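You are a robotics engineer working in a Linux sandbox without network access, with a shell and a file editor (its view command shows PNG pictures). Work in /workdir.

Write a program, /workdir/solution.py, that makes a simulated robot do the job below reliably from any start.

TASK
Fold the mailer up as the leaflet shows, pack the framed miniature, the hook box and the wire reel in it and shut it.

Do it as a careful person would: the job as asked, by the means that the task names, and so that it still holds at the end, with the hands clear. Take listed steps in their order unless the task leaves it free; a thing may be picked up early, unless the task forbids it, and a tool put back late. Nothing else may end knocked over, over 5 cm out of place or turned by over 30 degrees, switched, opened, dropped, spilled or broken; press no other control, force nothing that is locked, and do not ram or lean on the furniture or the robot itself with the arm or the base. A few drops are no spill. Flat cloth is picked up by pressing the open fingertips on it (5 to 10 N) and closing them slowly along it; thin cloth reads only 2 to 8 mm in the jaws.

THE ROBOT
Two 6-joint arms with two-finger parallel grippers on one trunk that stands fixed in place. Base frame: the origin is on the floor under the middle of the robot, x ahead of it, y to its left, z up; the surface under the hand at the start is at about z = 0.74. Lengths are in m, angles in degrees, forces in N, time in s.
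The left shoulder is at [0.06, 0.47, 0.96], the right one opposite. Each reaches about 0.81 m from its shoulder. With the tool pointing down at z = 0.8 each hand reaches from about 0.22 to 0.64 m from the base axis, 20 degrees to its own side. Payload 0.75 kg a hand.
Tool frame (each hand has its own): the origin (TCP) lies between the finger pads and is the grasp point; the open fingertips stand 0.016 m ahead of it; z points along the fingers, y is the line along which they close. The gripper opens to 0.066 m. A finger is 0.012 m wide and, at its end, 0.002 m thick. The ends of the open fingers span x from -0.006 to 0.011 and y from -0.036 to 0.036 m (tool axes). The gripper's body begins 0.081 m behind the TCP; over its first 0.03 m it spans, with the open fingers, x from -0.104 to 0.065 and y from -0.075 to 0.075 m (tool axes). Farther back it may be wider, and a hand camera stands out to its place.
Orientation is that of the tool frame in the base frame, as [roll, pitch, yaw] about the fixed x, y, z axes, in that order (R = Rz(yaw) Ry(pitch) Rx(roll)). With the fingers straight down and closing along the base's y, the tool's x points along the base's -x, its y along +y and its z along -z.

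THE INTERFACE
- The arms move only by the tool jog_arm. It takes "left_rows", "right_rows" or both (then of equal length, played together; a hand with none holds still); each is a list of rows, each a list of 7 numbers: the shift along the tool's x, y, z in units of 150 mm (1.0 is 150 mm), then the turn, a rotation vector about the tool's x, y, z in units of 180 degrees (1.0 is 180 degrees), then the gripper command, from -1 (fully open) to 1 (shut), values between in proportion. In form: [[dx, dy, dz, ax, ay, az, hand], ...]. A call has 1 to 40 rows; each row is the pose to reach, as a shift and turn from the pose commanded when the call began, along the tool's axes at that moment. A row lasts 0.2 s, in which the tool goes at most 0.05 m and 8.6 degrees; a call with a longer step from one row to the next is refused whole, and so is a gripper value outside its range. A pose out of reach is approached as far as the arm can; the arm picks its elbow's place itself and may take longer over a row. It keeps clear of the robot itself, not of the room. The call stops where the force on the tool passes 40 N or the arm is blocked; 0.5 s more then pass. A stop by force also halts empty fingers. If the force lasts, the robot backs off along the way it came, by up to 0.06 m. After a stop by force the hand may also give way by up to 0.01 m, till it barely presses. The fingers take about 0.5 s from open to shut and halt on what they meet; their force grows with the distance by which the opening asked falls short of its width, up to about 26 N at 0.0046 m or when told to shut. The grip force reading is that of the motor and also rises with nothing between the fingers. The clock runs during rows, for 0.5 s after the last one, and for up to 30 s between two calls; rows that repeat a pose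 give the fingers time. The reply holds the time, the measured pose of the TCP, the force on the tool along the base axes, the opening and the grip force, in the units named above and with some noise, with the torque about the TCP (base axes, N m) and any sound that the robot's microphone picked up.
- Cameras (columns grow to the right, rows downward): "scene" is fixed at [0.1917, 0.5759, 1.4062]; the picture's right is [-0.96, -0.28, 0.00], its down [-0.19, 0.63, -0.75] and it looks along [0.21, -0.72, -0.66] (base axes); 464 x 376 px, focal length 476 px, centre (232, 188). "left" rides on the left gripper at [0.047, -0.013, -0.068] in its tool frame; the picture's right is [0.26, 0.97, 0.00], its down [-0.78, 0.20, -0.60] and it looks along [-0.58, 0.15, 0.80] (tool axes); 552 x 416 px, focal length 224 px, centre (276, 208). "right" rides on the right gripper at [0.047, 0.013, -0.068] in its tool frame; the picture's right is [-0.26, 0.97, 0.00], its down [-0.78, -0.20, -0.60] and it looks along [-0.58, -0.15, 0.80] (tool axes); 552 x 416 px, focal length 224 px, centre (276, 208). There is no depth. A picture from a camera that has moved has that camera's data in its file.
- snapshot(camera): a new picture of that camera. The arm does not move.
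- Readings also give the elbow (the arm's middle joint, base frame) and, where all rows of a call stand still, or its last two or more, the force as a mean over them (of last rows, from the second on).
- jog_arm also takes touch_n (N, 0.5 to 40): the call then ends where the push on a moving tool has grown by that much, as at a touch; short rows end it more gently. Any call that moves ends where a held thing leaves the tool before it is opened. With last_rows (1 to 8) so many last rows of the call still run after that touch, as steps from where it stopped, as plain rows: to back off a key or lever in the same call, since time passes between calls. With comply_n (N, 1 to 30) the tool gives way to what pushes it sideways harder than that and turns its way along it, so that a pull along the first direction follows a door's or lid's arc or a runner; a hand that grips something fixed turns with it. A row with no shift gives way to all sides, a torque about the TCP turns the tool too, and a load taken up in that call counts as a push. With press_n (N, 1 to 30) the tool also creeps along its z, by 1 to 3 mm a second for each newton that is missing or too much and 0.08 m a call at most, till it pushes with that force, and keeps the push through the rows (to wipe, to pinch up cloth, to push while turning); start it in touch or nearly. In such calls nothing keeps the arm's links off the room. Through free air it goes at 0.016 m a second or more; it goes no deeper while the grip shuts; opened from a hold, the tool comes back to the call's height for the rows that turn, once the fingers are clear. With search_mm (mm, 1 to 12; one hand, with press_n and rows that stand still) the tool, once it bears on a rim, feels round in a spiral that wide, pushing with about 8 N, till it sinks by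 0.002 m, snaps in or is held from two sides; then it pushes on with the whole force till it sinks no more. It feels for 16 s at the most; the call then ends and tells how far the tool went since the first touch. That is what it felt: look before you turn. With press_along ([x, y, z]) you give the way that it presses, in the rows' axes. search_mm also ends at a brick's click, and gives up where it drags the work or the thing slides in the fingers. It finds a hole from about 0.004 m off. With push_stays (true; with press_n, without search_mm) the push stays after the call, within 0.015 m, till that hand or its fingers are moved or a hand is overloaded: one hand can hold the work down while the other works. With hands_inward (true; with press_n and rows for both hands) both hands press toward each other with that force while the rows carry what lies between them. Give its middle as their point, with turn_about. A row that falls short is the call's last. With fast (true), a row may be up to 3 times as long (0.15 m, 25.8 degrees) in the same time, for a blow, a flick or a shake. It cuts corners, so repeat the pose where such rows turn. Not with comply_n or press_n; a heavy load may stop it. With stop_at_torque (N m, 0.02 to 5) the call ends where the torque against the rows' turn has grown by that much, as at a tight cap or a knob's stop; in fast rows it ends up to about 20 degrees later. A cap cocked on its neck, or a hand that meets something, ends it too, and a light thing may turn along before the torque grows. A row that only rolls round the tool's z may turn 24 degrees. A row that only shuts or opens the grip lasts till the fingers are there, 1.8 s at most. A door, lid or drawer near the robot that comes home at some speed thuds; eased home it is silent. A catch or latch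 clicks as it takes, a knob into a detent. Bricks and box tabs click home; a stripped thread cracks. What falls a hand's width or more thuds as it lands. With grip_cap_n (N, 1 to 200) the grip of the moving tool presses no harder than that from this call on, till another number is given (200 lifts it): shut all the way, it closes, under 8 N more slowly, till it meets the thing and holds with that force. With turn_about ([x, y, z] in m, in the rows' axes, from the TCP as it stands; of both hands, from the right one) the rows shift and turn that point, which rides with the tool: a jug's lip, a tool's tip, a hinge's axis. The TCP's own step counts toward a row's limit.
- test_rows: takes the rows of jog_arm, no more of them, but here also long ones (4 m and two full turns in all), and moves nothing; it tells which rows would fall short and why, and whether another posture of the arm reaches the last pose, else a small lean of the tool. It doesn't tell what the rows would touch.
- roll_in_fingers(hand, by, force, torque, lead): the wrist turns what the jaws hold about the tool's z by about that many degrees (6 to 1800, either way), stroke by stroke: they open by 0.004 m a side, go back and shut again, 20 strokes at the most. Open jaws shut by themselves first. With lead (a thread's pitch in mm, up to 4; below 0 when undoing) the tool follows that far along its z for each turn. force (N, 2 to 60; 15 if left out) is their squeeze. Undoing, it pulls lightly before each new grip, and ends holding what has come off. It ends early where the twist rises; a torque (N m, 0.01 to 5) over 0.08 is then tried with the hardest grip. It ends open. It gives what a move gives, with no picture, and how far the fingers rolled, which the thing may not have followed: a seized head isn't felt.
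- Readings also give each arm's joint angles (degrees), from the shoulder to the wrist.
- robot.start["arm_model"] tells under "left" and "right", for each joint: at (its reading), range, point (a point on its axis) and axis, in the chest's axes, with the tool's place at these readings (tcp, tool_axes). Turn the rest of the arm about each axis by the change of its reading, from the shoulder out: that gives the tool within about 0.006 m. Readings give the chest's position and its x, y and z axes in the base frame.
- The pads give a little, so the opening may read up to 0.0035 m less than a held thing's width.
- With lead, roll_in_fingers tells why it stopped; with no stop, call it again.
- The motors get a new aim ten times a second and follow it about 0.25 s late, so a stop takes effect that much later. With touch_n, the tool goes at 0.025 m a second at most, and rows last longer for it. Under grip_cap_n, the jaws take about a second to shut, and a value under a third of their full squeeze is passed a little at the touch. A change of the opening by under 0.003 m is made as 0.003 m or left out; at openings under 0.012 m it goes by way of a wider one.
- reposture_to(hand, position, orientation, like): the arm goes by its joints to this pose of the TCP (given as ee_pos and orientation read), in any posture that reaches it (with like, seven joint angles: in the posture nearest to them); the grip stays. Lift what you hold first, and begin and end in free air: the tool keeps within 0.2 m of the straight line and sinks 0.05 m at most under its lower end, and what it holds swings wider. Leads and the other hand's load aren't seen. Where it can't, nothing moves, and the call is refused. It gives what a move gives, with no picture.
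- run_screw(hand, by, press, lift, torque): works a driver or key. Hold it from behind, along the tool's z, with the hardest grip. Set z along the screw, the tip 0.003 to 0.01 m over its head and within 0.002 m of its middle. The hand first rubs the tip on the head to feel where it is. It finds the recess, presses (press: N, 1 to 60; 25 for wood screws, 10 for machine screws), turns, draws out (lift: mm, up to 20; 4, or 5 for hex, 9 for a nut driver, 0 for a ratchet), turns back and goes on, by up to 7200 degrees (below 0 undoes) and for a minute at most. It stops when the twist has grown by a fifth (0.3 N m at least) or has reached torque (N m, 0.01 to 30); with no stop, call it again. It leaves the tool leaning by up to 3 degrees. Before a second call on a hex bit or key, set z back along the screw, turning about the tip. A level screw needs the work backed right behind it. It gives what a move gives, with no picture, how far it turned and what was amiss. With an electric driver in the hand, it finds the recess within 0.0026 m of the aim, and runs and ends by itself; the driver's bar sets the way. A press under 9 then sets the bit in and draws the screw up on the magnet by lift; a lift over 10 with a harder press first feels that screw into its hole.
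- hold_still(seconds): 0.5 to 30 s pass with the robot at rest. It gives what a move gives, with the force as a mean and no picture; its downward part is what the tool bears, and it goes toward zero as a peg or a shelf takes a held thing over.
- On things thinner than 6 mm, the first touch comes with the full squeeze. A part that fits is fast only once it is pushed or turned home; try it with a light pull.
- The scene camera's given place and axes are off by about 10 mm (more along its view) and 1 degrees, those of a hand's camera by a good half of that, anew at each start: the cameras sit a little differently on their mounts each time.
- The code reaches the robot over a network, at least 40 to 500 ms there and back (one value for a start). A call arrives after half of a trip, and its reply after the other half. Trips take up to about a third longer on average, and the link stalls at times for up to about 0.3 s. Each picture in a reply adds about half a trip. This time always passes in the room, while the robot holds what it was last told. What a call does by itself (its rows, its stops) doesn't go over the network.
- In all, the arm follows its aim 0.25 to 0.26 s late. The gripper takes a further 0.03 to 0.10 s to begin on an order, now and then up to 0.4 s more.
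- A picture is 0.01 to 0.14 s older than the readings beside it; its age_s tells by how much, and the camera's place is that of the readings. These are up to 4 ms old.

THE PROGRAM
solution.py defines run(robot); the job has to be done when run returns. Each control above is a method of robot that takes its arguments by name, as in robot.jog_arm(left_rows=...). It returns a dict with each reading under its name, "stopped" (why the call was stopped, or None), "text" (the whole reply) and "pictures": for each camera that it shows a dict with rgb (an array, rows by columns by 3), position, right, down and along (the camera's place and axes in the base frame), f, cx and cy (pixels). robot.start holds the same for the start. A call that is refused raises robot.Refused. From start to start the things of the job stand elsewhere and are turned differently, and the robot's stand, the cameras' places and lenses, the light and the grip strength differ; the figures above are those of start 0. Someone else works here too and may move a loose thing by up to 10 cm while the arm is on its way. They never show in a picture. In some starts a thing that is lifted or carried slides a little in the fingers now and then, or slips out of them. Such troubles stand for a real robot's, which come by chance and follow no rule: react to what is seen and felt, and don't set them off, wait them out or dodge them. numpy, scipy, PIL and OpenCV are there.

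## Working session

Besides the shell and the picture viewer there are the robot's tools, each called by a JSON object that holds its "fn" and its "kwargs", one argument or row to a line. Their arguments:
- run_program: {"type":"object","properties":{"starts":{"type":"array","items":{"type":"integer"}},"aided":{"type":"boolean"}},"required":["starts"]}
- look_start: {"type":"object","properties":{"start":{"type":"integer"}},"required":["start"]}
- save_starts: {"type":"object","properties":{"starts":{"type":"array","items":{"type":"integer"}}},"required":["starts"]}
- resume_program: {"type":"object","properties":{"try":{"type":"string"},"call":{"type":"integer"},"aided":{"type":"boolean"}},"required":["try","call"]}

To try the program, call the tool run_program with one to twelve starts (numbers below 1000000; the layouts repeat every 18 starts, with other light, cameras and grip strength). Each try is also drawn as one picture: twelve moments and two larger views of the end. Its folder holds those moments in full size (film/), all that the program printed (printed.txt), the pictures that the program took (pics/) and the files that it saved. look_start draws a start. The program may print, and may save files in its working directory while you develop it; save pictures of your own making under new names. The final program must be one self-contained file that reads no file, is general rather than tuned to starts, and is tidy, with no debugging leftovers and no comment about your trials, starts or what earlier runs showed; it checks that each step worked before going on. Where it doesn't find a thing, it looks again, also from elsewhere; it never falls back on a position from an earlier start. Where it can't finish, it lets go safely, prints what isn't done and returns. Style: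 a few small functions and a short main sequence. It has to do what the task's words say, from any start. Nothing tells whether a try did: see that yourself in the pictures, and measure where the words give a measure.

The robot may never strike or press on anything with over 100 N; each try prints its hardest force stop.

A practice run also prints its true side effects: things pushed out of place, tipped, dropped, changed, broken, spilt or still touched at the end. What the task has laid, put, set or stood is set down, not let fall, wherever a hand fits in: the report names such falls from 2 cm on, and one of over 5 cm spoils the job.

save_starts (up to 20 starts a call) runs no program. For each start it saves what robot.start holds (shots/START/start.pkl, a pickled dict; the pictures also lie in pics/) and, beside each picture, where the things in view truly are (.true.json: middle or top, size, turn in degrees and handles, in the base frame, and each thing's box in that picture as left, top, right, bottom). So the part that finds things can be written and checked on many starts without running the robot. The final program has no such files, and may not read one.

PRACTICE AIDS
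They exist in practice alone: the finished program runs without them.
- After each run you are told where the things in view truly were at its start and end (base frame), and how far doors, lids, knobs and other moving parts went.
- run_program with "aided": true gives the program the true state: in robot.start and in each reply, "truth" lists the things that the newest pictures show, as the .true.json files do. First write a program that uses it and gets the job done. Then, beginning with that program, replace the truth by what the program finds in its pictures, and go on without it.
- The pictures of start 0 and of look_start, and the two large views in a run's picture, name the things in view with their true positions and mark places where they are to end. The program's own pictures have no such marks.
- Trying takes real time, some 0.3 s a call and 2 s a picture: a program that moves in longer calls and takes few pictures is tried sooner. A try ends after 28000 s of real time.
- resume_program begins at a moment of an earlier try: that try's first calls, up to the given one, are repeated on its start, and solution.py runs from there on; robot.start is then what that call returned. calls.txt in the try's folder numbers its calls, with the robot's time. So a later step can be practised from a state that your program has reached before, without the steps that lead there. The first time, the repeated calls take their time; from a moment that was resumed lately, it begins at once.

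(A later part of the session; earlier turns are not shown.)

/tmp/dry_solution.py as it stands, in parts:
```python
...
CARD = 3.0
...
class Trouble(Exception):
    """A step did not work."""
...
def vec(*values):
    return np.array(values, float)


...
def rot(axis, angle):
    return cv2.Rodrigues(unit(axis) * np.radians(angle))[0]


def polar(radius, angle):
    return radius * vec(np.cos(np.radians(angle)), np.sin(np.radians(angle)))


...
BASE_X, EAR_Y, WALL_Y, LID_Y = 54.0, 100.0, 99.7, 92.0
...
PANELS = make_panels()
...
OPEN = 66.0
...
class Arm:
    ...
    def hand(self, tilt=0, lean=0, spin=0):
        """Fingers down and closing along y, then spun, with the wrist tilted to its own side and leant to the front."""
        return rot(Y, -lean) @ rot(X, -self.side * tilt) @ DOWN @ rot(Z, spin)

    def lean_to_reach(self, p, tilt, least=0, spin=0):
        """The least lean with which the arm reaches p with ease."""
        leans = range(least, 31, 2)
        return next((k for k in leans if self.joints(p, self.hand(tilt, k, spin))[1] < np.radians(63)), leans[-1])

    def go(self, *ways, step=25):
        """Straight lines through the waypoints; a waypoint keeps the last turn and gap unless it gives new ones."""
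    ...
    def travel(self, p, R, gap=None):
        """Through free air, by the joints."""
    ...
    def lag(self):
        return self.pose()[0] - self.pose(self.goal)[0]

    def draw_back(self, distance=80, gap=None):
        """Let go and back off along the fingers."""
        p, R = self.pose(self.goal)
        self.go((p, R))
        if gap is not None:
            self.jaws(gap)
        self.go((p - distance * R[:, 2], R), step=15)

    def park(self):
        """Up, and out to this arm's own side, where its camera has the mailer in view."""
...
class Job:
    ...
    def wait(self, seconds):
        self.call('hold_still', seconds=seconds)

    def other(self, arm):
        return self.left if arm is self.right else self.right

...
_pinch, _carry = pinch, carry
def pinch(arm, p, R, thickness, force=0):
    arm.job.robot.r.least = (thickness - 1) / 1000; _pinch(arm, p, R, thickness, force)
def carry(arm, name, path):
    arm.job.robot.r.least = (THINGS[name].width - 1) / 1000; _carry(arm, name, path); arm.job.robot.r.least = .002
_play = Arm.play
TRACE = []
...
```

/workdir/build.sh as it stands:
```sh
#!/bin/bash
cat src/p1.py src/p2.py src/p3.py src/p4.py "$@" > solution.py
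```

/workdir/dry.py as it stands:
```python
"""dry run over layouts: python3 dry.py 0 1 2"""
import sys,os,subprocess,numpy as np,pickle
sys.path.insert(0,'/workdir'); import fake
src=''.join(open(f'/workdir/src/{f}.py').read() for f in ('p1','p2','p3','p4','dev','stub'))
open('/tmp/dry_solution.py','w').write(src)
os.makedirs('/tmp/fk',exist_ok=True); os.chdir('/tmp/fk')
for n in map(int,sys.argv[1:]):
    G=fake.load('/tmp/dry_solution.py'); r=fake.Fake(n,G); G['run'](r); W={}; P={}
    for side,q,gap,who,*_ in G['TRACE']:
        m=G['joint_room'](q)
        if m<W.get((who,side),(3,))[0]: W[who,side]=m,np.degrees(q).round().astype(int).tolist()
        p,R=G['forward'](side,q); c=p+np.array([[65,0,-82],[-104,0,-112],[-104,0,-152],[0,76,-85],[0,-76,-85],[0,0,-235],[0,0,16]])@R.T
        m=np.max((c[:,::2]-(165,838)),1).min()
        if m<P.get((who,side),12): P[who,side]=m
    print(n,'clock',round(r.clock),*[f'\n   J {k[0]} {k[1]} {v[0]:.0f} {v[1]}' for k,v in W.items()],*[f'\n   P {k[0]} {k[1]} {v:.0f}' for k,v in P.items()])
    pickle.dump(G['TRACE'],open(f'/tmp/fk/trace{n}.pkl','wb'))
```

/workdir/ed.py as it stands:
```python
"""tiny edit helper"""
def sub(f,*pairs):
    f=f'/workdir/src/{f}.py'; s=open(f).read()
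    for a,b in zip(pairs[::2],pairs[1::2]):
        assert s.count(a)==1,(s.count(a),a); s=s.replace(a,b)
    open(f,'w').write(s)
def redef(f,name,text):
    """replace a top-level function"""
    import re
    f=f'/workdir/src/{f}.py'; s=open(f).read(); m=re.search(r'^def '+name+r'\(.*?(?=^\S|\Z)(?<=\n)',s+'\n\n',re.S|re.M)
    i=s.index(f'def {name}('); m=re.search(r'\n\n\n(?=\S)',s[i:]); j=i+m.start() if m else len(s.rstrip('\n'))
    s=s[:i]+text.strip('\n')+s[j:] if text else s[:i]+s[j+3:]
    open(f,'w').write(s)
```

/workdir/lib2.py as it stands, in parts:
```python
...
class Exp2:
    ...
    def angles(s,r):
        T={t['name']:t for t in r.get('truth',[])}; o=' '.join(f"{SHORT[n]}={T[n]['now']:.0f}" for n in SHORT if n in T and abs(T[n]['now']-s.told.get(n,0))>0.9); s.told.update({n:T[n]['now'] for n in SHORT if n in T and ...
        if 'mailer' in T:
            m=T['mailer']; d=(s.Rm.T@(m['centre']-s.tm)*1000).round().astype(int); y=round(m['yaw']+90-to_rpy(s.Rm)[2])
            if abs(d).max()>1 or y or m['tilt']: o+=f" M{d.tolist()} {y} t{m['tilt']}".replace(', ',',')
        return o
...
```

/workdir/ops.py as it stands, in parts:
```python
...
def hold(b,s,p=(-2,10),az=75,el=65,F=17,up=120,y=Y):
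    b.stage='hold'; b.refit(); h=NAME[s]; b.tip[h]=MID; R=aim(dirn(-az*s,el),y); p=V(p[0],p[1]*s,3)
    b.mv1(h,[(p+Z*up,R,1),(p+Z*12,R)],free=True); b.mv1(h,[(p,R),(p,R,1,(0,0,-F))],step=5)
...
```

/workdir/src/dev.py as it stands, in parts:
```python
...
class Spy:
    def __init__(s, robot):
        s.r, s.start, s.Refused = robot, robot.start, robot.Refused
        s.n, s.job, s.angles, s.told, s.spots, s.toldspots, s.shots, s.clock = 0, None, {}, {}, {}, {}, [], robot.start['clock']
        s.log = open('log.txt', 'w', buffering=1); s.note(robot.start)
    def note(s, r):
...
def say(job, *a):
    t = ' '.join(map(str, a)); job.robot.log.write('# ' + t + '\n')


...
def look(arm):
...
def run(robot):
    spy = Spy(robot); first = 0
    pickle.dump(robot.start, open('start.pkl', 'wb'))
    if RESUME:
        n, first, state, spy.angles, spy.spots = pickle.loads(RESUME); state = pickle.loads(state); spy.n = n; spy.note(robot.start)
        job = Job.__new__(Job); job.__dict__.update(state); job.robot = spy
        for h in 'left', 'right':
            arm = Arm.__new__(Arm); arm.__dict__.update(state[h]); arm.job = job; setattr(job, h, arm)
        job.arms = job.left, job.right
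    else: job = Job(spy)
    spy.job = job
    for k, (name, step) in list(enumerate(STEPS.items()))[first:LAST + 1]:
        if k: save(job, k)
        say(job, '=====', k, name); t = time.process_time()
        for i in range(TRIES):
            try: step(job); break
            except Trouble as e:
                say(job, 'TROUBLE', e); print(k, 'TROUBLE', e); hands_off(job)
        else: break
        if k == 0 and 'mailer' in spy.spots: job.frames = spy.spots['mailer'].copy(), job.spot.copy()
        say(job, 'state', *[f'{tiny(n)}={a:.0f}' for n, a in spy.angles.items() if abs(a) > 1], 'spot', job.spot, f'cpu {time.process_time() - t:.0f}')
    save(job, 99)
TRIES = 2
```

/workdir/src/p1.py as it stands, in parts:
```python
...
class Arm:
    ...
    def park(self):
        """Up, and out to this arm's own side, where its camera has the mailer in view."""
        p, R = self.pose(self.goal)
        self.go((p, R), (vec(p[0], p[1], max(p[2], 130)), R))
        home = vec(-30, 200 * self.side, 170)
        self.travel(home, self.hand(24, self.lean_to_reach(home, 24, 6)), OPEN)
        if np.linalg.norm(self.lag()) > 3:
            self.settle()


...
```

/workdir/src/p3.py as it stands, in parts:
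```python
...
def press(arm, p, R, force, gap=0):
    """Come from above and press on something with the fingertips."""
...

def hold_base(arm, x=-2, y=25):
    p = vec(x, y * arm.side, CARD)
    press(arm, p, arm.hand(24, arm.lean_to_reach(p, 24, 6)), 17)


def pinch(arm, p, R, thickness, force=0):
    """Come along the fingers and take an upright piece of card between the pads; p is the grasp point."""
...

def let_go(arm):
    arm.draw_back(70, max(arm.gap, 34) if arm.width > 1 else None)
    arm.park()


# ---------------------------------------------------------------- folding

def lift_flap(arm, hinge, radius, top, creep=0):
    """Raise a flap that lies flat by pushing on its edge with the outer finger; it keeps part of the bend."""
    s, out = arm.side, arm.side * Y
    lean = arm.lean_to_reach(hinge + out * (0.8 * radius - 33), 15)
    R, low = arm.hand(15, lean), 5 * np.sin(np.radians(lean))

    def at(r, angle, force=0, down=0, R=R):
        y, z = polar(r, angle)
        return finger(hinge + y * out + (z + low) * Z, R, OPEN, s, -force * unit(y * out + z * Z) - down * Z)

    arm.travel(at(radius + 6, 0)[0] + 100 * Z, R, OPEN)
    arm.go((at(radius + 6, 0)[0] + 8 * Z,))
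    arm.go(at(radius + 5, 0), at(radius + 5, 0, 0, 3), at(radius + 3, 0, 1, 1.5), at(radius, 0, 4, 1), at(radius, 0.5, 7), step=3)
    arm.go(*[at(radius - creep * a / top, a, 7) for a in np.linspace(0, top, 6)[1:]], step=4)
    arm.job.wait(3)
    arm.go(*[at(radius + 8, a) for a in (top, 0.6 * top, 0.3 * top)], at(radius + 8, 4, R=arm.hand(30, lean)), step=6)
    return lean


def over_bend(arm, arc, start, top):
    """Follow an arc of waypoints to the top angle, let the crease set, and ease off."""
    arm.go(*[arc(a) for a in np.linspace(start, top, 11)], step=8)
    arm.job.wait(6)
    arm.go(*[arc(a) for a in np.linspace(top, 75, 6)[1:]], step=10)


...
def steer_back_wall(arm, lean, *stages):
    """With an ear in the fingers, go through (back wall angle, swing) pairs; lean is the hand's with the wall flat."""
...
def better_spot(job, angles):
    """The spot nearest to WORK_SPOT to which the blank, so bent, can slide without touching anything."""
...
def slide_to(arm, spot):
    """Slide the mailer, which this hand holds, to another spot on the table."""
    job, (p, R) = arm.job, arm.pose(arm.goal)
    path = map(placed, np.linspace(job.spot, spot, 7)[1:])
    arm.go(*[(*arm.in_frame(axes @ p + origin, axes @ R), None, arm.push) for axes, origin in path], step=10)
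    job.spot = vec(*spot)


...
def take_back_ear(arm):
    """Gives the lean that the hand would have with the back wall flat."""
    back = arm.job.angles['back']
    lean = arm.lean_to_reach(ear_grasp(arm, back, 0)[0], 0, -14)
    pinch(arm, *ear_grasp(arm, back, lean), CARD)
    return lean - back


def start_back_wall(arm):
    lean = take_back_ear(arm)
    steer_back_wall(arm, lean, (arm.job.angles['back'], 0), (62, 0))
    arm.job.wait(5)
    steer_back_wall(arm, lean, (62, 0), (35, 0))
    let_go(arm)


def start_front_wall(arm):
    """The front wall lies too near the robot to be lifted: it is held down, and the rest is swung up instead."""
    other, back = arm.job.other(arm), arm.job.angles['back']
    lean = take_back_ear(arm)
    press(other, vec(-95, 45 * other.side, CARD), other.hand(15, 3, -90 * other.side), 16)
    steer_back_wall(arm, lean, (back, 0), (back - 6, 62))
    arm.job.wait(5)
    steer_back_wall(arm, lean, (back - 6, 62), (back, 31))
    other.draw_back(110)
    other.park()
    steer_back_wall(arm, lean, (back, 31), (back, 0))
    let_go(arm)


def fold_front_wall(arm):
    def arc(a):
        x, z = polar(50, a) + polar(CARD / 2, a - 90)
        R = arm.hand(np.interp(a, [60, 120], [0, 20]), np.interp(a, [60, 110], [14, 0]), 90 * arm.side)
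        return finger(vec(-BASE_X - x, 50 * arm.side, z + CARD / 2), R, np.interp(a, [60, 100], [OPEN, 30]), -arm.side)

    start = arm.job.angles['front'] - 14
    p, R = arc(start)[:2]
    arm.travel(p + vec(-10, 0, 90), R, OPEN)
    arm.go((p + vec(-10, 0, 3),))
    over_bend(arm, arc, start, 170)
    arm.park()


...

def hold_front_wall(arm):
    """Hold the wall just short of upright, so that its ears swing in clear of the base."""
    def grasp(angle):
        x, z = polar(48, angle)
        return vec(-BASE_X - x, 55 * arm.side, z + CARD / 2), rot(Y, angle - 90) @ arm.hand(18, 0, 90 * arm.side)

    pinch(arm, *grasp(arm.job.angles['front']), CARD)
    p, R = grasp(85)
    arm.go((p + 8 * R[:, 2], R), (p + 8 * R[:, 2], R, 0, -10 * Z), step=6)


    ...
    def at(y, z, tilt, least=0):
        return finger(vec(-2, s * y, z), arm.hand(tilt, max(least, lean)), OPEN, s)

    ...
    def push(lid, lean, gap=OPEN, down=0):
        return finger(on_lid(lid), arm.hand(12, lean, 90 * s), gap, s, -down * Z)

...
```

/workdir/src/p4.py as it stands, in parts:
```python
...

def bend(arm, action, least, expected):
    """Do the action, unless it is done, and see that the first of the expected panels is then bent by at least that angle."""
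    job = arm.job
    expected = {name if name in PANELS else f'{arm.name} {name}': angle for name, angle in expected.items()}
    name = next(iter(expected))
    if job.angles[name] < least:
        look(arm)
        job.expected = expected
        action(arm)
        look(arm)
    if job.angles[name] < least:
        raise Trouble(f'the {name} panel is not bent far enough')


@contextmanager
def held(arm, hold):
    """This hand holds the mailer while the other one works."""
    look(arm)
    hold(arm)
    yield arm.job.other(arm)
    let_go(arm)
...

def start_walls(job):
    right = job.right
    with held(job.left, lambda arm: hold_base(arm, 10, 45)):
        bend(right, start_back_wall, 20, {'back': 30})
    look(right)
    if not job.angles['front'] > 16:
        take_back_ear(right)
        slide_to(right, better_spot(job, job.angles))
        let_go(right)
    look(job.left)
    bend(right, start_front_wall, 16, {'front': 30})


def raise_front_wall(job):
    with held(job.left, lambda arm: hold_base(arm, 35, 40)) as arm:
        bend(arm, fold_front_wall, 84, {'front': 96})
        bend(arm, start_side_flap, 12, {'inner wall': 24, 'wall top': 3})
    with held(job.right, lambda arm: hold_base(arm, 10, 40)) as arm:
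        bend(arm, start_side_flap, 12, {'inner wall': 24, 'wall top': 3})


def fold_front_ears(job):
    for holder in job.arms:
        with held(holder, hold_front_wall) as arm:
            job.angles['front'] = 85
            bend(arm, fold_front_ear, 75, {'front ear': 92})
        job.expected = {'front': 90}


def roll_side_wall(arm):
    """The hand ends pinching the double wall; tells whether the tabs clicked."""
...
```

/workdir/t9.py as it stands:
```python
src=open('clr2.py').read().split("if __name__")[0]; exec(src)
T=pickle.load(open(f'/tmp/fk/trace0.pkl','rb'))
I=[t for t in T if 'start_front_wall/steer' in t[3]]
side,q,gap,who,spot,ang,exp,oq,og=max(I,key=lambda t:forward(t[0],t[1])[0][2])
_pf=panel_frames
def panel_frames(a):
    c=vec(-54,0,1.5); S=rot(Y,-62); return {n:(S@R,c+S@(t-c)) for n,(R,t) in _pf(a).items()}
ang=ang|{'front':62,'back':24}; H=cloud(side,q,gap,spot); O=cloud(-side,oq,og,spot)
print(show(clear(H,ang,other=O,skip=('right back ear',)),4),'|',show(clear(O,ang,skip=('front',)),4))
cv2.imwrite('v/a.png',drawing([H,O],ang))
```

View /workdir/v/a.png

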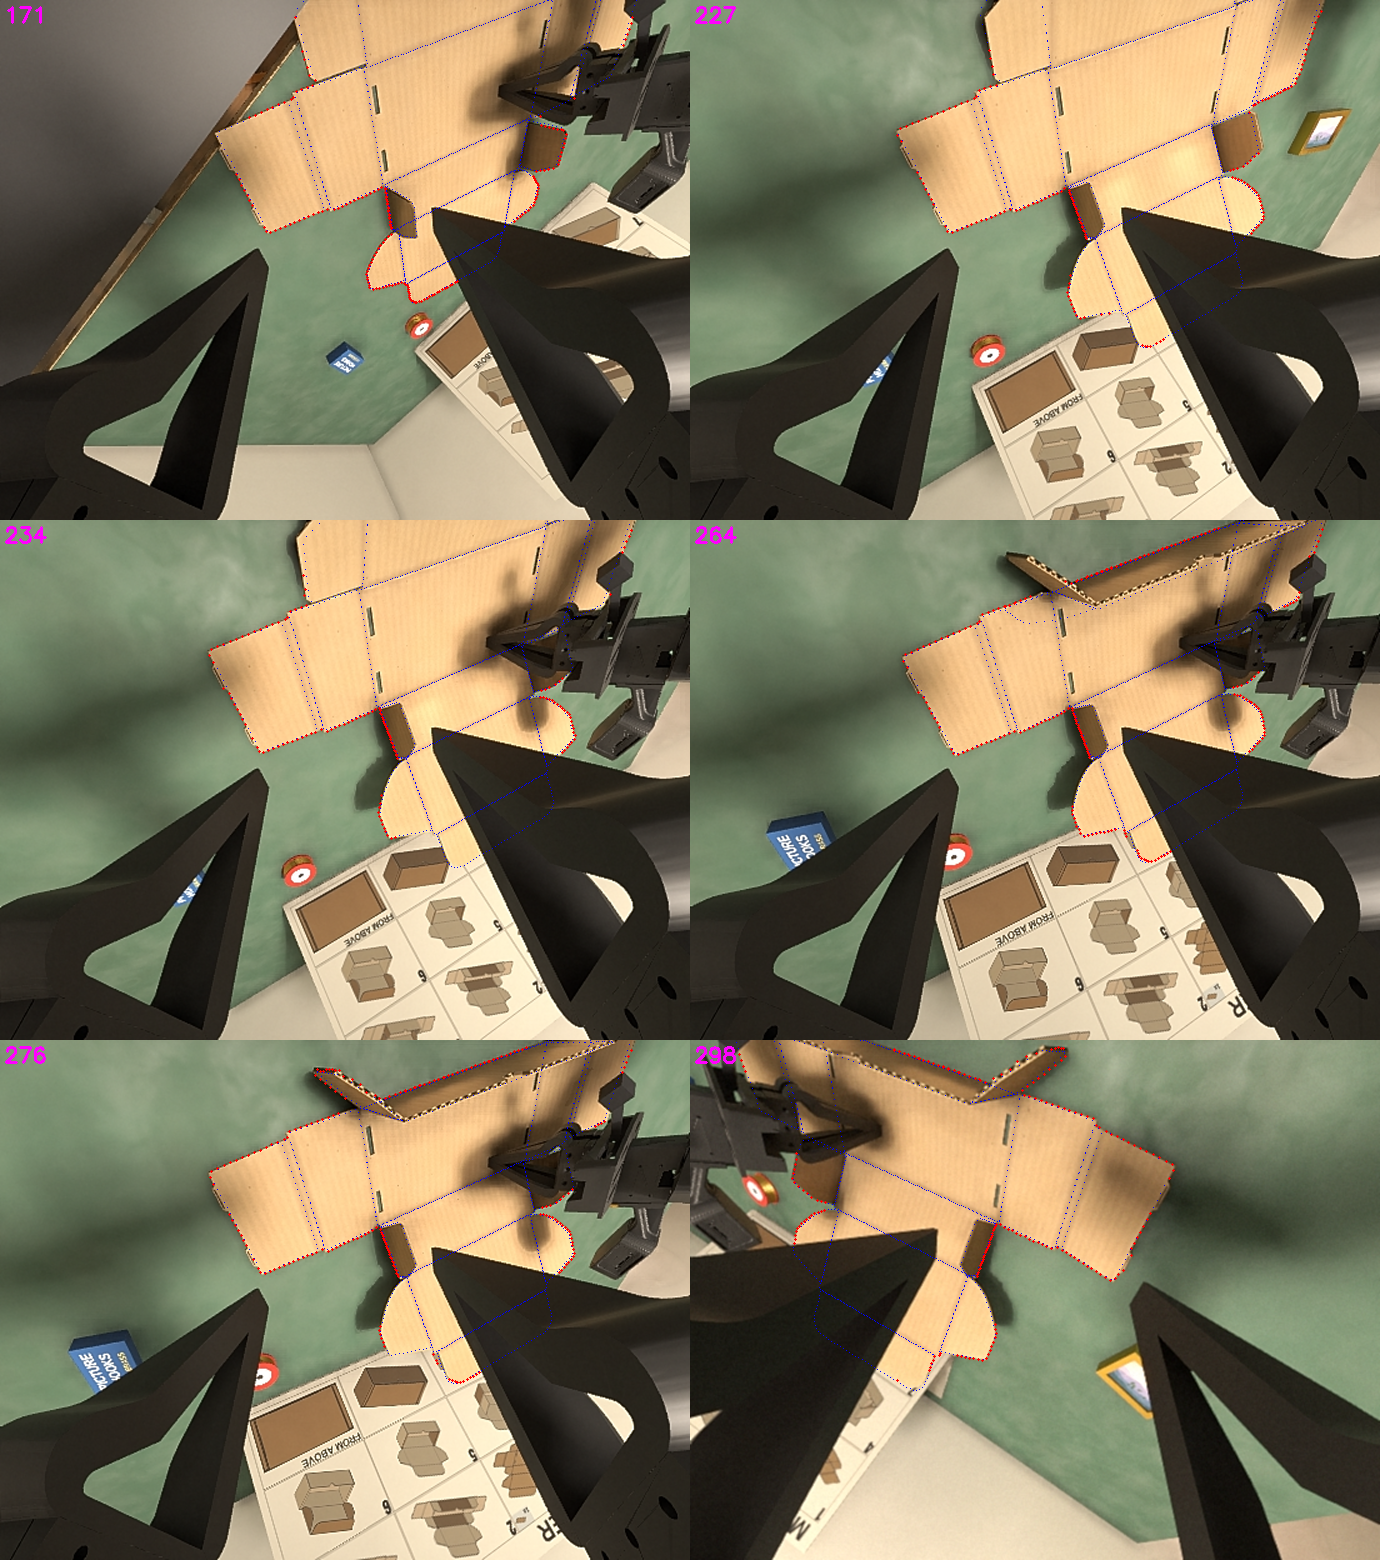

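```bash
cd /workdir; python3 - <<'E'
from ed import *
sub('p1',"home = vec(-30, 200 * self.side, 170)\n        self.travel(home, self.hand(24, self.lean_to_reach(home, 24, 6)), OPEN)",
"home = vec(-55, 200 * self.side, 175)\n        self.travel(home, self.hand(24, self.lean_to_reach(home, 24, 4)), OPEN)")
sub('p3',"arm.go(at(radius + 5, 0), at(radius + 5, 0, 0, 3), at(radius + 3, 0, 1, 1.5), at(radius, 0, 4, 1), at(radius, 0.5, 7), step=3)",
"arm.go(at(radius + 5, 0), at(radius + 4, 0, 0, 4), at(radius, 0, 7, 4), *[at(radius, 0, 7, down) for down in (3, 2, 1, 0)], step=3)",
"""    arm.job.wait(3)
    arm.go(*[at(radius + 8, a)""","""    if arm.lag() @ out < -6:
        raise Trouble('the finger slipped off the edge of the flap')
    arm.job.wait(3)
    arm.go(*[at(radius + 8, a)""",
"vec(-95, 45 * other.side, CARD)","vec(-95, 25 * other.side, CARD)",
"start = arm.job.angles['front'] - 14","start = max(8, arm.job.angles['front'] - 24)",
"over_bend(arm, arc, start, 170)","over_bend(arm, arc, start, 149)")
redef('p3','hold_base','''
def hold_base(arm, x=-2, y=25, lean=6):
    p = vec(x, y * arm.side, CARD)
    press(arm, p, arm.hand(24, arm.lean_to_reach(p, 24, lean)), 17)
''')
redef('p3','start_back_wall','''
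def bend_back_wall(arm, top):
    lean = take_back_ear(arm)
    steer_back_wall(arm, lean, (arm.job.angles['back'], 0), (top, 0))
    arm.job.wait(5)
    steer_back_wall(arm, lean, (top, 0), (0.57 * top, 0))
    let_go(arm)
''')
redef('p3','hold_front_wall','''
def front_grasp(arm, angle):
    x, z = polar(48, angle)
    return vec(-BASE_X - x, 55 * arm.side, z + CARD / 2), rot(Y, angle - 90) @ arm.hand(18, 0, 90 * arm.side)


def steer_front_wall(arm, angle):
    p, R = front_grasp(arm, angle)
    arm.go((p + 8 * R[:, 2], R, 0, arm.push), (p + 8 * R[:, 2], R, 0, -10 * Z), step=4)
    arm.job.angles['front'] = angle


def hold_front_wall(arm):
    """Hold the wall just short of upright, so that its ears swing in clear of the base."""
    pinch(arm, *front_grasp(arm, arm.job.angles['front']), CARD)
    steer_front_wall(arm, 83)
''')
redef('p4','bend','''
def bend(arm, action, least, expected):
    """Do the action, and again if need be, till the first of the expected panels is seen bent by at least that angle."""
    job = arm.job
    expected = {name if name in PANELS else f'{arm.name} {name}': angle for name, angle in expected.items()}
    name = next(iter(expected))
    for tries in range(4):
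        if tries or job.angles[name] < least:
            look(arm)
        if job.angles[name] >= least:
            return
        if tries < 3:
            job.expected = expected
            try:
                action(arm)
            except Trouble as trouble:
                print(trouble)
                let_go(arm)
    raise Trouble(f'the {name} panel is not bent far enough')
''')
redef('p4','held','''
def held(arm, hold, *where):
    """This hand holds the mailer while the other one works."""
    look(arm)
    hold(arm, *where)
    yield arm.job.other(arm)
    let_go(arm)
''')
redef('p4','start_walls','''
def start_walls(job):
    """With the lid off the table, there is room to slide the mailer to where both arms reach all of it."""
    left, right = job.arms
    if job.angles['back'] < 20:
        with held(left, hold_base, 0, 45):
            bend(right, lambda arm: bend_back_wall(arm, 62), 20, {'back': 30})
    if job.angles['front'] < 16:
        take_back_ear(right)
        slide_to(right, better_spot(job, job.angles))
        let_go(right)
        look(left)
        bend(right, start_front_wall, 16, {'front': 30})
    with held(left, hold_base, -22, 45, 22):
        bend(right, lambda arm: bend_back_wall(arm, 93), 42, {'back': 50})
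''')
redef('p4','raise_front_wall','''
def raise_front_wall(job):
    with held(job.left, hold_base, 32, 28) as arm:
        bend(arm, fold_front_wall, 76, {'front': 86, 'left front ear': -3, 'right front ear': -3})
        bend(arm, start_side_flap, 11, {'inner wall': 22, 'wall top': 3})
    with held(job.right, hold_base, 10, 28) as arm:
        bend(arm, start_side_flap, 11, {'inner wall': 22, 'wall top': 3})
''')
redef('p4','fold_front_ears','''
def fold_front_ears(job):
    for holder in job.arms:
        with held(holder, hold_front_wall) as arm:
            bend(arm, fold_front_ear, 75, {'front ear': 92})
            if arm is job.left:
                steer_front_wall(holder, 94)
                job.expected = {'front': 89}
''')
sub('dev',"TRIES = 2","""TRIES = 2
_print = print
def print(*a):
    _print(*a); open('log.txt', 'a').write('# PRINT ' + ' '.join(map(str, a)) + '\\n')""","s.log = open('log.txt', 'w', buffering=1)","open('log.txt', 'w'); s.log = open('log.txt', 'a', buffering=1)",
"say(job, 'TROUBLE', e); print(k, 'TROUBLE', e)","print(k, 'TROUBLE', e)")
E
python3 dry.py 0 12 5; python3 t9.py; python3 clr2.py 0 start_walls raise_front fold_front_ears; ./build.sh src/dev.py
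```

```text
0 clock 1033
12 clock 1032
5 clock 1031
f+-back 25; f--back 25; brk-tuck 27; f+-lid 27 | rail-base 9; rail-left back ear 17; rail-back 19; motor-left back ear 27
('start_walls/bend_back_wall', -1) f+-right back ear 0; f--right back ear 0
('start_walls/bend_back_wall/steer_back_wall', -1) f+-right back ear 0; f--right back ear 1
('start_walls', -1) f+-right back ear 0; f--right back ear 0
('start_walls/slide_to', -1) f--right back ear 0
('start_walls/start_front_wall', -1) f+-right back ear 0; f--right back ear 0
('start_walls/start_front_wall/steer_back_wall', -1) f+-right back ear 0; f--right back ear 0
('start_walls/start_front_wall/steer_back_wall', -1) f+-right back ear 0; f--right back ear 0
('start_walls/hold_base', 1) f+-base 7
('start_walls/bend_back_wall', -1) f+-right back ear 0; f--right back ear 0
('start_walls/bend_back_wall/steer_back_wall', -1) f+-right back ear 0; f--right back ear 0
('start_walls/let_go/draw_back', 1) f+-base 0
('raise_front_wall/hold_base', 1) rail-left back ear 0; f+-left back ear 7
('raise_front_wall/fold_front_wall/over_bend', -1) f--right back ear 6; f--other rail 18; rail-other rail 24
('raise_front_wall/let_go/draw_back', 1) f+-left back ear 0; rail-left back ear 0; f+-base 4
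('raise_front_wall/let_go/draw_back', -1) f--right back ear 0
('fold_front_ears/hold_front_wall', 1) f+-front 0; f--front 0
('fold_front_ears/hold_front_wall/steer_front_wall', 1) f+-front 0; f--front 2
('fold_front_ears/fold_front_ear/over_bend', -1) f--front 8
('fold_front_ears/let_go/draw_back', 1) f+-front 0; f--front 0
('fold_front_ears/hold_front_wall', -1) f+-front 4; f--front 4
('fold_front_ears/hold_front_wall/steer_front_wall', -1) f+-front 0; f--front 0
('fold_front_ears/fold_front_ear/over_bend', 1) f+-front 8
('fold_front_ears/steer_front_wall', -1) f+-front 0; f--front 2
```

```bash
cd /workdir; python3 - <<'E'
from ed import *
redef('p3','hold_base','''
def hold_base(arm, x=-2, y=25, lean=6, tilt=24):
    p = vec(x, y * arm.side, CARD)
    press(arm, p, arm.hand(tilt, arm.lean_to_reach(p, tilt, lean)), 17)
''')
sub('p4',"hold_base, 32, 28)","hold_base, 28, 28, 8, 18)","hold_base, 10, 28)","hold_base, 0, 25)")
sub('p3',"vec(-BASE_X - x, 50 * arm.side, z + CARD / 2), R, np.interp(a, [60, 100], [OPEN, 30])","vec(-BASE_X - x, 62 * arm.side, z + CARD / 2), R, np.interp(a, [60, 110], [OPEN, 14])",
"np.interp(a, [60, 120], [0, 20])","np.interp(a, [50, 100], [0, 20])")
E
python3 dry.py 0; python3 clr2.py 0 raise_front
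```

```text
0 clock 1033
('raise_front_wall/hold_base', 1) rail-left back ear 5
('raise_front_wall/fold_front_wall/over_bend', -1) f--other rail 17; rail-other rail 21
('raise_front_wall/let_go/draw_back', 1) f+-left back ear 1; rail-left back ear 5
('raise_front_wall/let_go/draw_back', -1) f--base 4; f--right back ear 5
```

```bash
cd /workdir; python3 - <<'E'
from ed import *
redef('p3','let_go','''
def let_go(arm):
    if arm.width > 1 or not arm.push.any():
        arm.draw_back(70, max(arm.gap, 34) if arm.width > 1 else None)
    arm.park()
''')
sub('stub',"    arm.job.robot.r.least = (thickness - 1) / 1000; _pinch(arm, p, R, thickness, force)","    arm.job.robot.r.least = (thickness - 1) / 1000; _pinch(arm, p, R, thickness, force)\n_press = press\ndef press(arm, *a):\n    _press(arm, *a); arm.width = 0")
E
python3 dry.py 0;  ./build.sh src/dev.py
```

```text
0 clock 1033
```

{"fn": "run_program", "kwargs": {
  "starts": [0,6,15,12],
  "aided": true
}}

```text
start 0: the program ran to its end; ended at 1286 s after 696 calls; force stops 0; side effects: none; picture: runs/055_start0/film.png
truly, at the start (base frame, m): mailer middle [0.347, -0.091, 0.741], turned -91.0 degrees; framed miniature middle [0.506, 0.205, 0.748], turned 32.0 degrees; mailer inside top [0.351, -0.091, 0.743], turned -91.0 degrees; hook box middle [0.554, -0.313, 0.748], turned -148.0 degrees; wire reel middle [0.465, -0.297, 0.748], turned 95.0 degrees; mailer left outer wall middle [0.35, 0.044, 0.741], turned to -0.0 degrees (shut 90.0, open 0.0); mailer left wall top middle [0.35, 0.079, 0.741], turned to 0.0 degrees (shut 90.0, open 0.0); mailer left inner wall middle [0.351, 0.113, 0.741], turned to 0.0 degrees (shut 90.0, open 0.0); mailer left back ear middle [0.433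, 0.031, 0.741], turned to 0.0 degrees (shut 90.0, open 0.0); mailer right back ear middle [0.428, -0.216, 0.741], turned to 0.0 degrees (shut 90.0, open 0.0); mailer left front ear middle [0.265, 0.035, 0.741], turned to -0.0 degrees (shut 90.0, open 0.0); mailer right wall top middle [0.343, -0.261, 0.741], turned to 0.0 degrees (shut 90.0, open 0.0); mailer right inner wall middle [0.342, -0.295, 0.741], turned to 0.0 degrees (shut 90.0, open 0.0); mailer right outer wall middle [0.343, -0.226, 0.741], turned to -0.0 degrees (shut 90.0, open 0.0); mailer right lid wing middle [0.514, -0.21, 0.741], turned to 0.0 degrees (shut 90.0, open 0.0); mailer back wall middle [0.432, -0.093, 0.741], turned to -0.0 degrees (shut 90.0, open 0.0)
truly, at the end (base frame, m): mailer middle [0.365, 0.0, 0.741], turned -75.0 degrees; framed miniature middle [0.358, 0.033, 0.751], turned 16.0 degrees; mailer inside top [0.368, 0.001, 0.743], turned -75.0 degrees; hook box middle [0.352, -0.043, 0.751], turned -75.0 degrees; wire reel middle [0.394, -0.033, 0.751], turned 112.0 degrees; mailer left lid wing middle [0.395, 0.127, 0.857], turned to 0.0 degrees (shut 90.0, open 0.0); mailer right lid wing middle [0.426, -0.079, 0.859], turned to 91.7 degrees (shut 90.0, open 0.0); mailer left wall top middle [0.339, 0.096, 0.805], turned to 80.9 degrees (shut 90.0, open 0.0); mailer right front ear middle [0.361, -0.105, 0.772], turned to 89.9 degrees (shut 90.0, open 0.0); mailer left outer wall middle [0.338, 0.1, 0.773], turned to 89.6 degrees (shut 90.0, open 0.0); mailer right inner wall middle [0.417, -0.198, 0.742], turned to 0.0 degrees (shut 90.0, open 0.0); mailer left inner wall middle [0.34, 0.093, 0.775], turned to 98.4 degrees (shut 90.0, open 0.0); mailer right wall top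 middle [0.408, -0.165, 0.742], turned to 0.0 degrees (shut 90.0, open 0.0); mailer left back ear middle [0.37, 0.105, 0.773], turned to 89.5 degrees (shut 90.0, open 0.0); mailer right outer wall middle [0.399, -0.131, 0.742], turned to 0.4 degrees (shut 90.0, open 0.0); mailer right back ear middle [0.421, -0.09, 0.773], turned to 88.0 degrees (shut 90.0, open 0.0)
truly, parts that move: mailer left outer wall turns from 90 (shut) to 0 (open) degrees: -0 at the start, -0.1 to 90.6 on the way, 89.6 at the end; mailer left wall top turns from 90 (shut) to 0 (open) degrees: 0 at the start, -0.1 to 89.2 on the way, 80.9 at the end; mailer left inner wall turns from 90 (shut) to 0 (open) degrees: 0 at the start, -0.1 to 109.3 on the way, 98.4 at the end; mailer left back ear turns from 90 (shut) to 0 (open) degrees: 0 at the start, 0 to 155.1 on the way, 89.5 at the end; mailer right back ear turns from 90 (shut) to 0 (open) degrees: 0 at the start, 0 to 150.6 on the way, 88 at the end; mailer left front ear turns from 90 (shut) to 0 (open) degrees: -0 at the start, -15.3 to 155.3 on the way, 89.5 at the end; mailer right wall top turns from 90 (shut) to 0 (open) degrees: 0 at the start, -0.2 to 0.1 on the way, 0 at the end; mailer right inner wall turns from 90 (shut) to 0 (open) degrees: 0 at the start, -0.1 to 0 on the way, 0 at the end
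the finger slipped off the edge of the flap
the finger slipped off the edge of the flap
6 TROUBLE the right side wall did not lock
8 TROUBLE no card between the fingers
8 TROUBLE no card between the fingers

start 6: the program ran to its end; ended at 1531 s after 696 calls; force stops 2, the hardest at 40 N; side effects: none; picture: runs/055_start6/film.png
truly, at the start (base frame, m): mailer middle [0.343, -0.057, 0.741], turned -118.0 degrees; framed miniature middle [0.51, 0.313, 0.748], turned 76.0 degrees; mailer inside top [0.347, -0.059, 0.743], turned -118.0 degrees; hook box middle [0.515, -0.392, 0.748], turned 169.0 degrees; wire reel middle [0.599, -0.282, 0.748], turned -99.0 degrees; mailer left front ear middle [0.328, 0.092, 0.741], turned to -0.0 degrees (shut 90.0, open 0.0); mailer left outer wall middle [0.408, 0.062, 0.741], turned to -0.0 degrees (shut 90.0, open 0.0); mailer left wall top middle [0.424, 0.092, 0.741], turned to 0.0 degrees (shut 90.0, open 0.0); mailer front wall middle [0.268, -0.016, 0.741], turned to -0.0 degrees (shut 90.0, open 0.0); mailer left inner wall middle [0.441, 0.122, 0.741], turned to 0.0 degrees (shut 90.0, open 0.0); mailer left back ear middle [0.476, 0.012, 0.741], turned to 0.0 degrees (shut 90.0, open 0.0); mailer back wall middle [0.419, -0.098, 0.741], turned to -0.0 degrees (shut 90.0, open 0.0); mailer right lid wing middle [0.437, -0.239, 0.741], turned to 0.0 degrees (shut 90.0, open 0.0); mailer right back ear middle [0.358, -0.206, 0.741], turned to 0.0 degrees (shut 90.0, open 0.0); mailer left lid wing middle [0.547, -0.037, 0.741], turned to 0.0 degrees (shut 90.0, open 0.0); mailer right front ear middle [0.21, -0.126, 0.741], turned to -0.0 degrees (shut 90.0, open 0.0)
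truly, at the end (base frame, m): mailer middle [0.417, -0.027, 0.741], turned -90.0 degrees; framed miniature middle [0.421, 0.01, 0.751], turned 0.0 degrees; mailer inside top [0.421, -0.027, 0.743], turned -90.0 degrees; hook box middle [0.39, -0.072, 0.751], turned -88.0 degrees; wire reel middle [0.443, -0.07, 0.751], turned -98.0 degrees; mailer right lid wing middle [0.415, -0.119, 0.816], turned to 89.0 degrees (shut 90.0, open 0.0); mailer left lid wing middle [0.414, 0.065, 0.816], turned to 89.9 degrees (shut 90.0, open 0.0); mailer right wall top middle [0.418, -0.127, 0.805], turned to 79.5 degrees (shut 90.0, open 0.0); mailer left wall top middle [0.417, 0.074, 0.805], turned to 81.9 degrees (shut 90.0, open 0.0); mailer right outer wall middle [0.418, -0.13, 0.773], turned to 89.7 degrees (shut 90.0, open 0.0); mailer left outer wall middle [0.417, 0.077, 0.773], turned to 89.6 degrees (shut 90.0, open 0.0); mailer tuck flap middle [0.358, -0.027, 0.859], turned to 48.6 degrees (shut 90.0, open 0.0); mailer lid middle [0.428, -0.026, 0.835], turned to 53.7 degrees (shut 90.0, open 0.0); mailer front wall middle [0.364, -0.027, 0.773], turned to 90.6 degrees (shut 90.0, open 0.0); mailer leaflet middle [0.759, -0.121, 0.873], turned -90.0 degrees
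truly, parts that move: mailer left front ear turns from 90 (shut) to 0 (open) degrees: -0 at the start, -18.1 to 153.2 on the way, 89.5 at the end; mailer left outer wall turns from 90 (shut) to 0 (open) degrees: -0 at the start, -0.1 to 90.9 on the way, 89.6 at the end; mailer left wall top turns from 90 (shut) to 0 (open) degrees: 0 at the start, 0 to 92.1 on the way, 81.9 at the end; mailer front wall turns from 90 (shut) to 0 (open) degrees: -0 at the start, -0 to 143 on the way, 90.6 at the end; mailer left inner wall turns from 90 (shut) to 0 (open) degrees: 0 at the start, 0 to 110.1 on the way, 97.4 at the end; mailer left back ear turns from 90 (shut) to 0 (open) degrees: 0 at the start, 0 to 155.7 on the way, 89.5 at the end; mailer back wall turns from 90 (shut) to 0 (open) degrees: -0 at the start, -0 to 92.5 on the way, 90.8 at the end; mailer right lid wing turns from 90 (shut) to 0 (open) degrees: 0 at the start, 0 to 151.8 on the way, 89 at the end
7 TROUBLE the framed miniature is not in the fingers
no card between the fingers
the right arm was stopped: stopped in row 20 (right hand): the force on the tool passed its limit at 40 N (the readings are from after the stop); the commanded pose is now the measured one
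the right arm was stopped: stopped in row 18 (right hand): the force on the tool passed its limit at 40 N (the readings are from after the stop); the commanded pose is now the measured one
9 TROUBLE the lid panel is not bent far enough
9 TROUBLE the lid panel is not bent far enough

start 15: the program ran to its end; ended at 1062 s after 539 calls; force stops 0; side effects: none; picture: runs/055_start15/film.png
truly, at the start (base frame, m): mailer middle [0.335, -0.147, 0.741], turned -87.0 degrees; framed miniature middle [0.483, 0.092, 0.748], turned -121.0 degrees; mailer inside top [0.339, -0.147, 0.743], turned -87.0 degrees; hook box middle [0.387, -0.427, 0.748], turned 168.0 degrees; wire reel middle [0.491, -0.365, 0.748], turned -72.0 degrees; mailer left outer wall middle [0.329, -0.012, 0.741], turned to -0.0 degrees (shut 90.0, open 0.0); mailer left wall top middle [0.327, 0.022, 0.741], turned to 0.0 degrees (shut 90.0, open 0.0); mailer left front ear middle [0.245, -0.028, 0.741], turned to -0.0 degrees (shut 90.0, open 0.0); mailer left inner wall middle [0.325, 0.057, 0.741], turned to 0.0 degrees (shut 90.0, open 0.0); mailer right wall top middle [0.343, -0.317, 0.741], turned to 0.0 degrees (shut 90.0, open 0.0); mailer left back ear middle [0.413, -0.02, 0.741], turned to 0.0 degrees (shut 90.0, open 0.0); mailer right inner wall middle [0.345, -0.351, 0.741], turned to 0.0 degrees (shut 90.0, open 0.0); mailer right outer wall middle [0.341, -0.282, 0.741], turned to -0.0 degrees (shut 90.0, open 0.0); mailer right front ear middle [0.257, -0.275, 0.741], turned to -0.0 degrees (shut 90.0, open 0.0); mailer front wall middle [0.25, -0.151, 0.741], turned to 0.0 degrees (shut 90.0, open 0.0); mailer right back ear middle [0.425, -0.267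, 0.741], turned to 0.0 degrees (shut 90.0, open 0.0)
truly, at the end (base frame, m): mailer middle [0.374, -0.045, 0.741], turned -94.0 degrees; framed miniature middle [0.491, 0.092, 0.748], turned -116.0 degrees; mailer inside top [0.378, -0.045, 0.743], turned -94.0 degrees; hook box middle [0.387, -0.427, 0.748], turned 168.0 degrees; wire reel middle [0.491, -0.365, 0.748], turned -72.0 degrees; mailer left front ear middle [0.335, 0.077, 0.774], turned to 38.5 degrees (shut 90.0, open 0.0); mailer right front ear middle [0.328, -0.141, 0.777], turned to 90.1 degrees (shut 90.0, open 0.0); mailer left inner wall middle [0.388, 0.159, 0.742], turned to 0.1 degrees (shut 90.0, open 0.0); mailer right inner wall middle [0.36, -0.248, 0.742], turned to -0.0 degrees (shut 90.0, open 0.0); mailer left wall top middle [0.386, 0.125, 0.742], turned to 0.1 degrees (shut 90.0, open 0.0); mailer right wall top middle [0.362, -0.214, 0.742], turned to -0.1 degrees (shut 90.0, open 0.0); mailer left outer wall middle [0.383, 0.09, 0.742], turned to 0.0 degrees (shut 90.0, open 0.0); mailer right outer wall middle [0.365, -0.179, 0.742], turned to 0.1 degrees (shut 90.0, open 0.0); mailer left back ear middle [0.44, 0.055, 0.779], turned to 80.9 degrees (shut 90.0, open 0.0); mailer right back ear middle [0.426, -0.149, 0.78], turned to 89.0 degrees (shut 90.0, open 0.0); mailer right lid wing middle [0.502, -0.169, 0.823], turned to -0.0 degrees (shut 90.0, open 0.0)
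truly, parts that move: mailer left outer wall turns from 90 (shut) to 0 (open) degrees: -0 at the start, -0 to 0.6 on the way, 0 at the end; mailer left wall top turns from 90 (shut) to 0 (open) degrees: 0 at the start, 0 to 0.3 on the way, 0.1 at the end; mailer left front ear turns from 90 (shut) to 0 (open) degrees: -0 at the start, -12.4 to 147.1 on the way, 38.5 at the end; mailer left inner wall turns from 90 (shut) to 0 (open) degrees: 0 at the start, 0 to 0.2 on the way, 0.1 at the end; mailer right wall top turns from 90 (shut) to 0 (open) degrees: 0 at the start, -0.2 to 0 on the way, -0.1 at the end; mailer left back ear turns from 90 (shut) to 0 (open) degrees: 0 at the start, 0 to 159.4 on the way, 80.9 at the end; mailer right inner wall turns from 90 (shut) to 0 (open) degrees: 0 at the start, -0.1 to 0 on the way, -0 at the end; mailer right outer wall turns from 90 (shut) to 0 (open) degrees: -0 at the start, -0 to 0.6 on the way, 0.1 at the end
the finger slipped off the edge of the flap
6 TROUBLE the right outer wall panel is not bent far enough
6 TROUBLE the right outer wall panel is not bent far enough

start 12: the program ran to its end; ended at 1326 s after 716 calls; force stops 0; side effects: none; picture: runs/055_start12/film.png
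truly, at the start (base frame, m): mailer middle [0.364, 0.034, 0.741], turned -95.0 degrees; framed miniature middle [0.494, 0.285, 0.748], turned -132.0 degrees; mailer inside top [0.368, 0.033, 0.743], turned -95.0 degrees; hook box middle [0.426, -0.427, 0.748], turned 130.0 degrees; wire reel middle [0.395, -0.274, 0.748], turned -78.0 degrees; mailer left outer wall middle [0.376, 0.168, 0.741], turned to -0.0 degrees (shut 90.0, open 0.0); mailer left front ear middle [0.292, 0.165, 0.741], turned to -0.0 degrees (shut 90.0, open 0.0); mailer front wall middle [0.279, 0.042, 0.741], turned to 0.0 degrees (shut 90.0, open 0.0); mailer left wall top middle [0.38, 0.203, 0.741], turned to 0.0 degrees (shut 90.0, open 0.0); mailer right inner wall middle [0.345, -0.17, 0.741], turned to 0.0 degrees (shut 90.0, open 0.0); mailer left back ear middle [0.459, 0.149, 0.741], turned to 0.0 degrees (shut 90.0, open 0.0); mailer back wall middle [0.449, 0.026, 0.741], turned to -0.0 degrees (shut 90.0, open 0.0); mailer left inner wall middle [0.383, 0.237, 0.741], turned to 0.0 degrees (shut 90.0, open 0.0); mailer right wall top middle [0.348, -0.135, 0.741], turned to 0.0 degrees (shut 90.0, open 0.0); mailer right back ear middle [0.436, -0.097, 0.741], turned to 0.0 degrees (shut 90.0, open 0.0); mailer right outer wall middle [0.351, -0.101, 0.741], turned to -0.0 degrees (shut 90.0, open 0.0)
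truly, at the end (base frame, m): mailer middle [0.38, -0.006, 0.741], turned -92.0 degrees; framed miniature middle [0.383, 0.028, 0.751], turned 178.0 degrees; mailer inside top [0.384, -0.006, 0.743], turned -92.0 degrees; hook box middle [0.426, -0.427, 0.748], turned 130.0 degrees; wire reel middle [0.398, -0.272, 0.748], turned -79.0 degrees; mailer right lid wing middle [0.432, -0.123, 0.857], turned to 0.0 degrees (shut 90.0, open 0.0); mailer left lid wing middle [0.44, 0.107, 0.857], turned to -0.0 degrees (shut 90.0, open 0.0); mailer right wall top middle [0.377, -0.106, 0.805], turned to 81.2 degrees (shut 90.0, open 0.0); mailer left wall top middle [0.384, 0.094, 0.805], turned to 80.0 degrees (shut 90.0, open 0.0); mailer right outer wall middle [0.377, -0.109, 0.773], turned to 89.6 degrees (shut 90.0, open 0.0); mailer left outer wall middle [0.384, 0.097, 0.773], turned to 89.6 degrees (shut 90.0, open 0.0); mailer right inner wall middle [0.377, -0.102, 0.775], turned to 98.1 degrees (shut 90.0, open 0.0); mailer left inner wall middle [0.384, 0.09, 0.775], turned to 99.3 degrees (shut 90.0, open 0.0); mailer left back ear middle [0.414, 0.093, 0.772], turned to 89.5 degrees (shut 90.0, open 0.0); mailer tuck flap middle [0.437, -0.008, 0.937], turned to -0.0 degrees (shut 90.0, open 0.0); mailer lid middle [0.436, -0.008, 0.857], turned to -0.1 degrees (shut 90.0, open 0.0)
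truly, parts that move: mailer left outer wall turns from 90 (shut) to 0 (open) degrees: -0 at the start, -0.1 to 91.5 on the way, 89.6 at the end; mailer left front ear turns from 90 (shut) to 0 (open) degrees: -0 at the start, -14.6 to 154.7 on the way, 89.5 at the end; mailer front wall turns from 90 (shut) to 0 (open) degrees: 0 at the start, 0 to 142 on the way, 89.1 at the end; mailer left wall top turns from 90 (shut) to 0 (open) degrees: 0 at the start, 0 to 85.1 on the way, 80 at the end; mailer right inner wall turns from 90 (shut) to 0 (open) degrees: 0 at the start, 0 to 109.6 on the way, 98.1 at the end; mailer left back ear turns from 90 (shut) to 0 (open) degrees: 0 at the start, 0 to 155.1 on the way, 89.5 at the end; mailer back wall turns from 90 (shut) to 0 (open) degrees: -0 at the start, -0 to 92.5 on the way, 89.3 at the end; mailer left inner wall turns from 90 (shut) to 0 (open) degrees: 0 at the start, 0 to 111.2 on the way, 99.3 at the end
the finger slipped off the edge of the flap
the finger slipped off the edge of the flap
the finger slipped off the edge of the flap
7 TROUBLE the framed miniature is not in the fingers
7 TROUBLE the hook box cannot be picked up
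```

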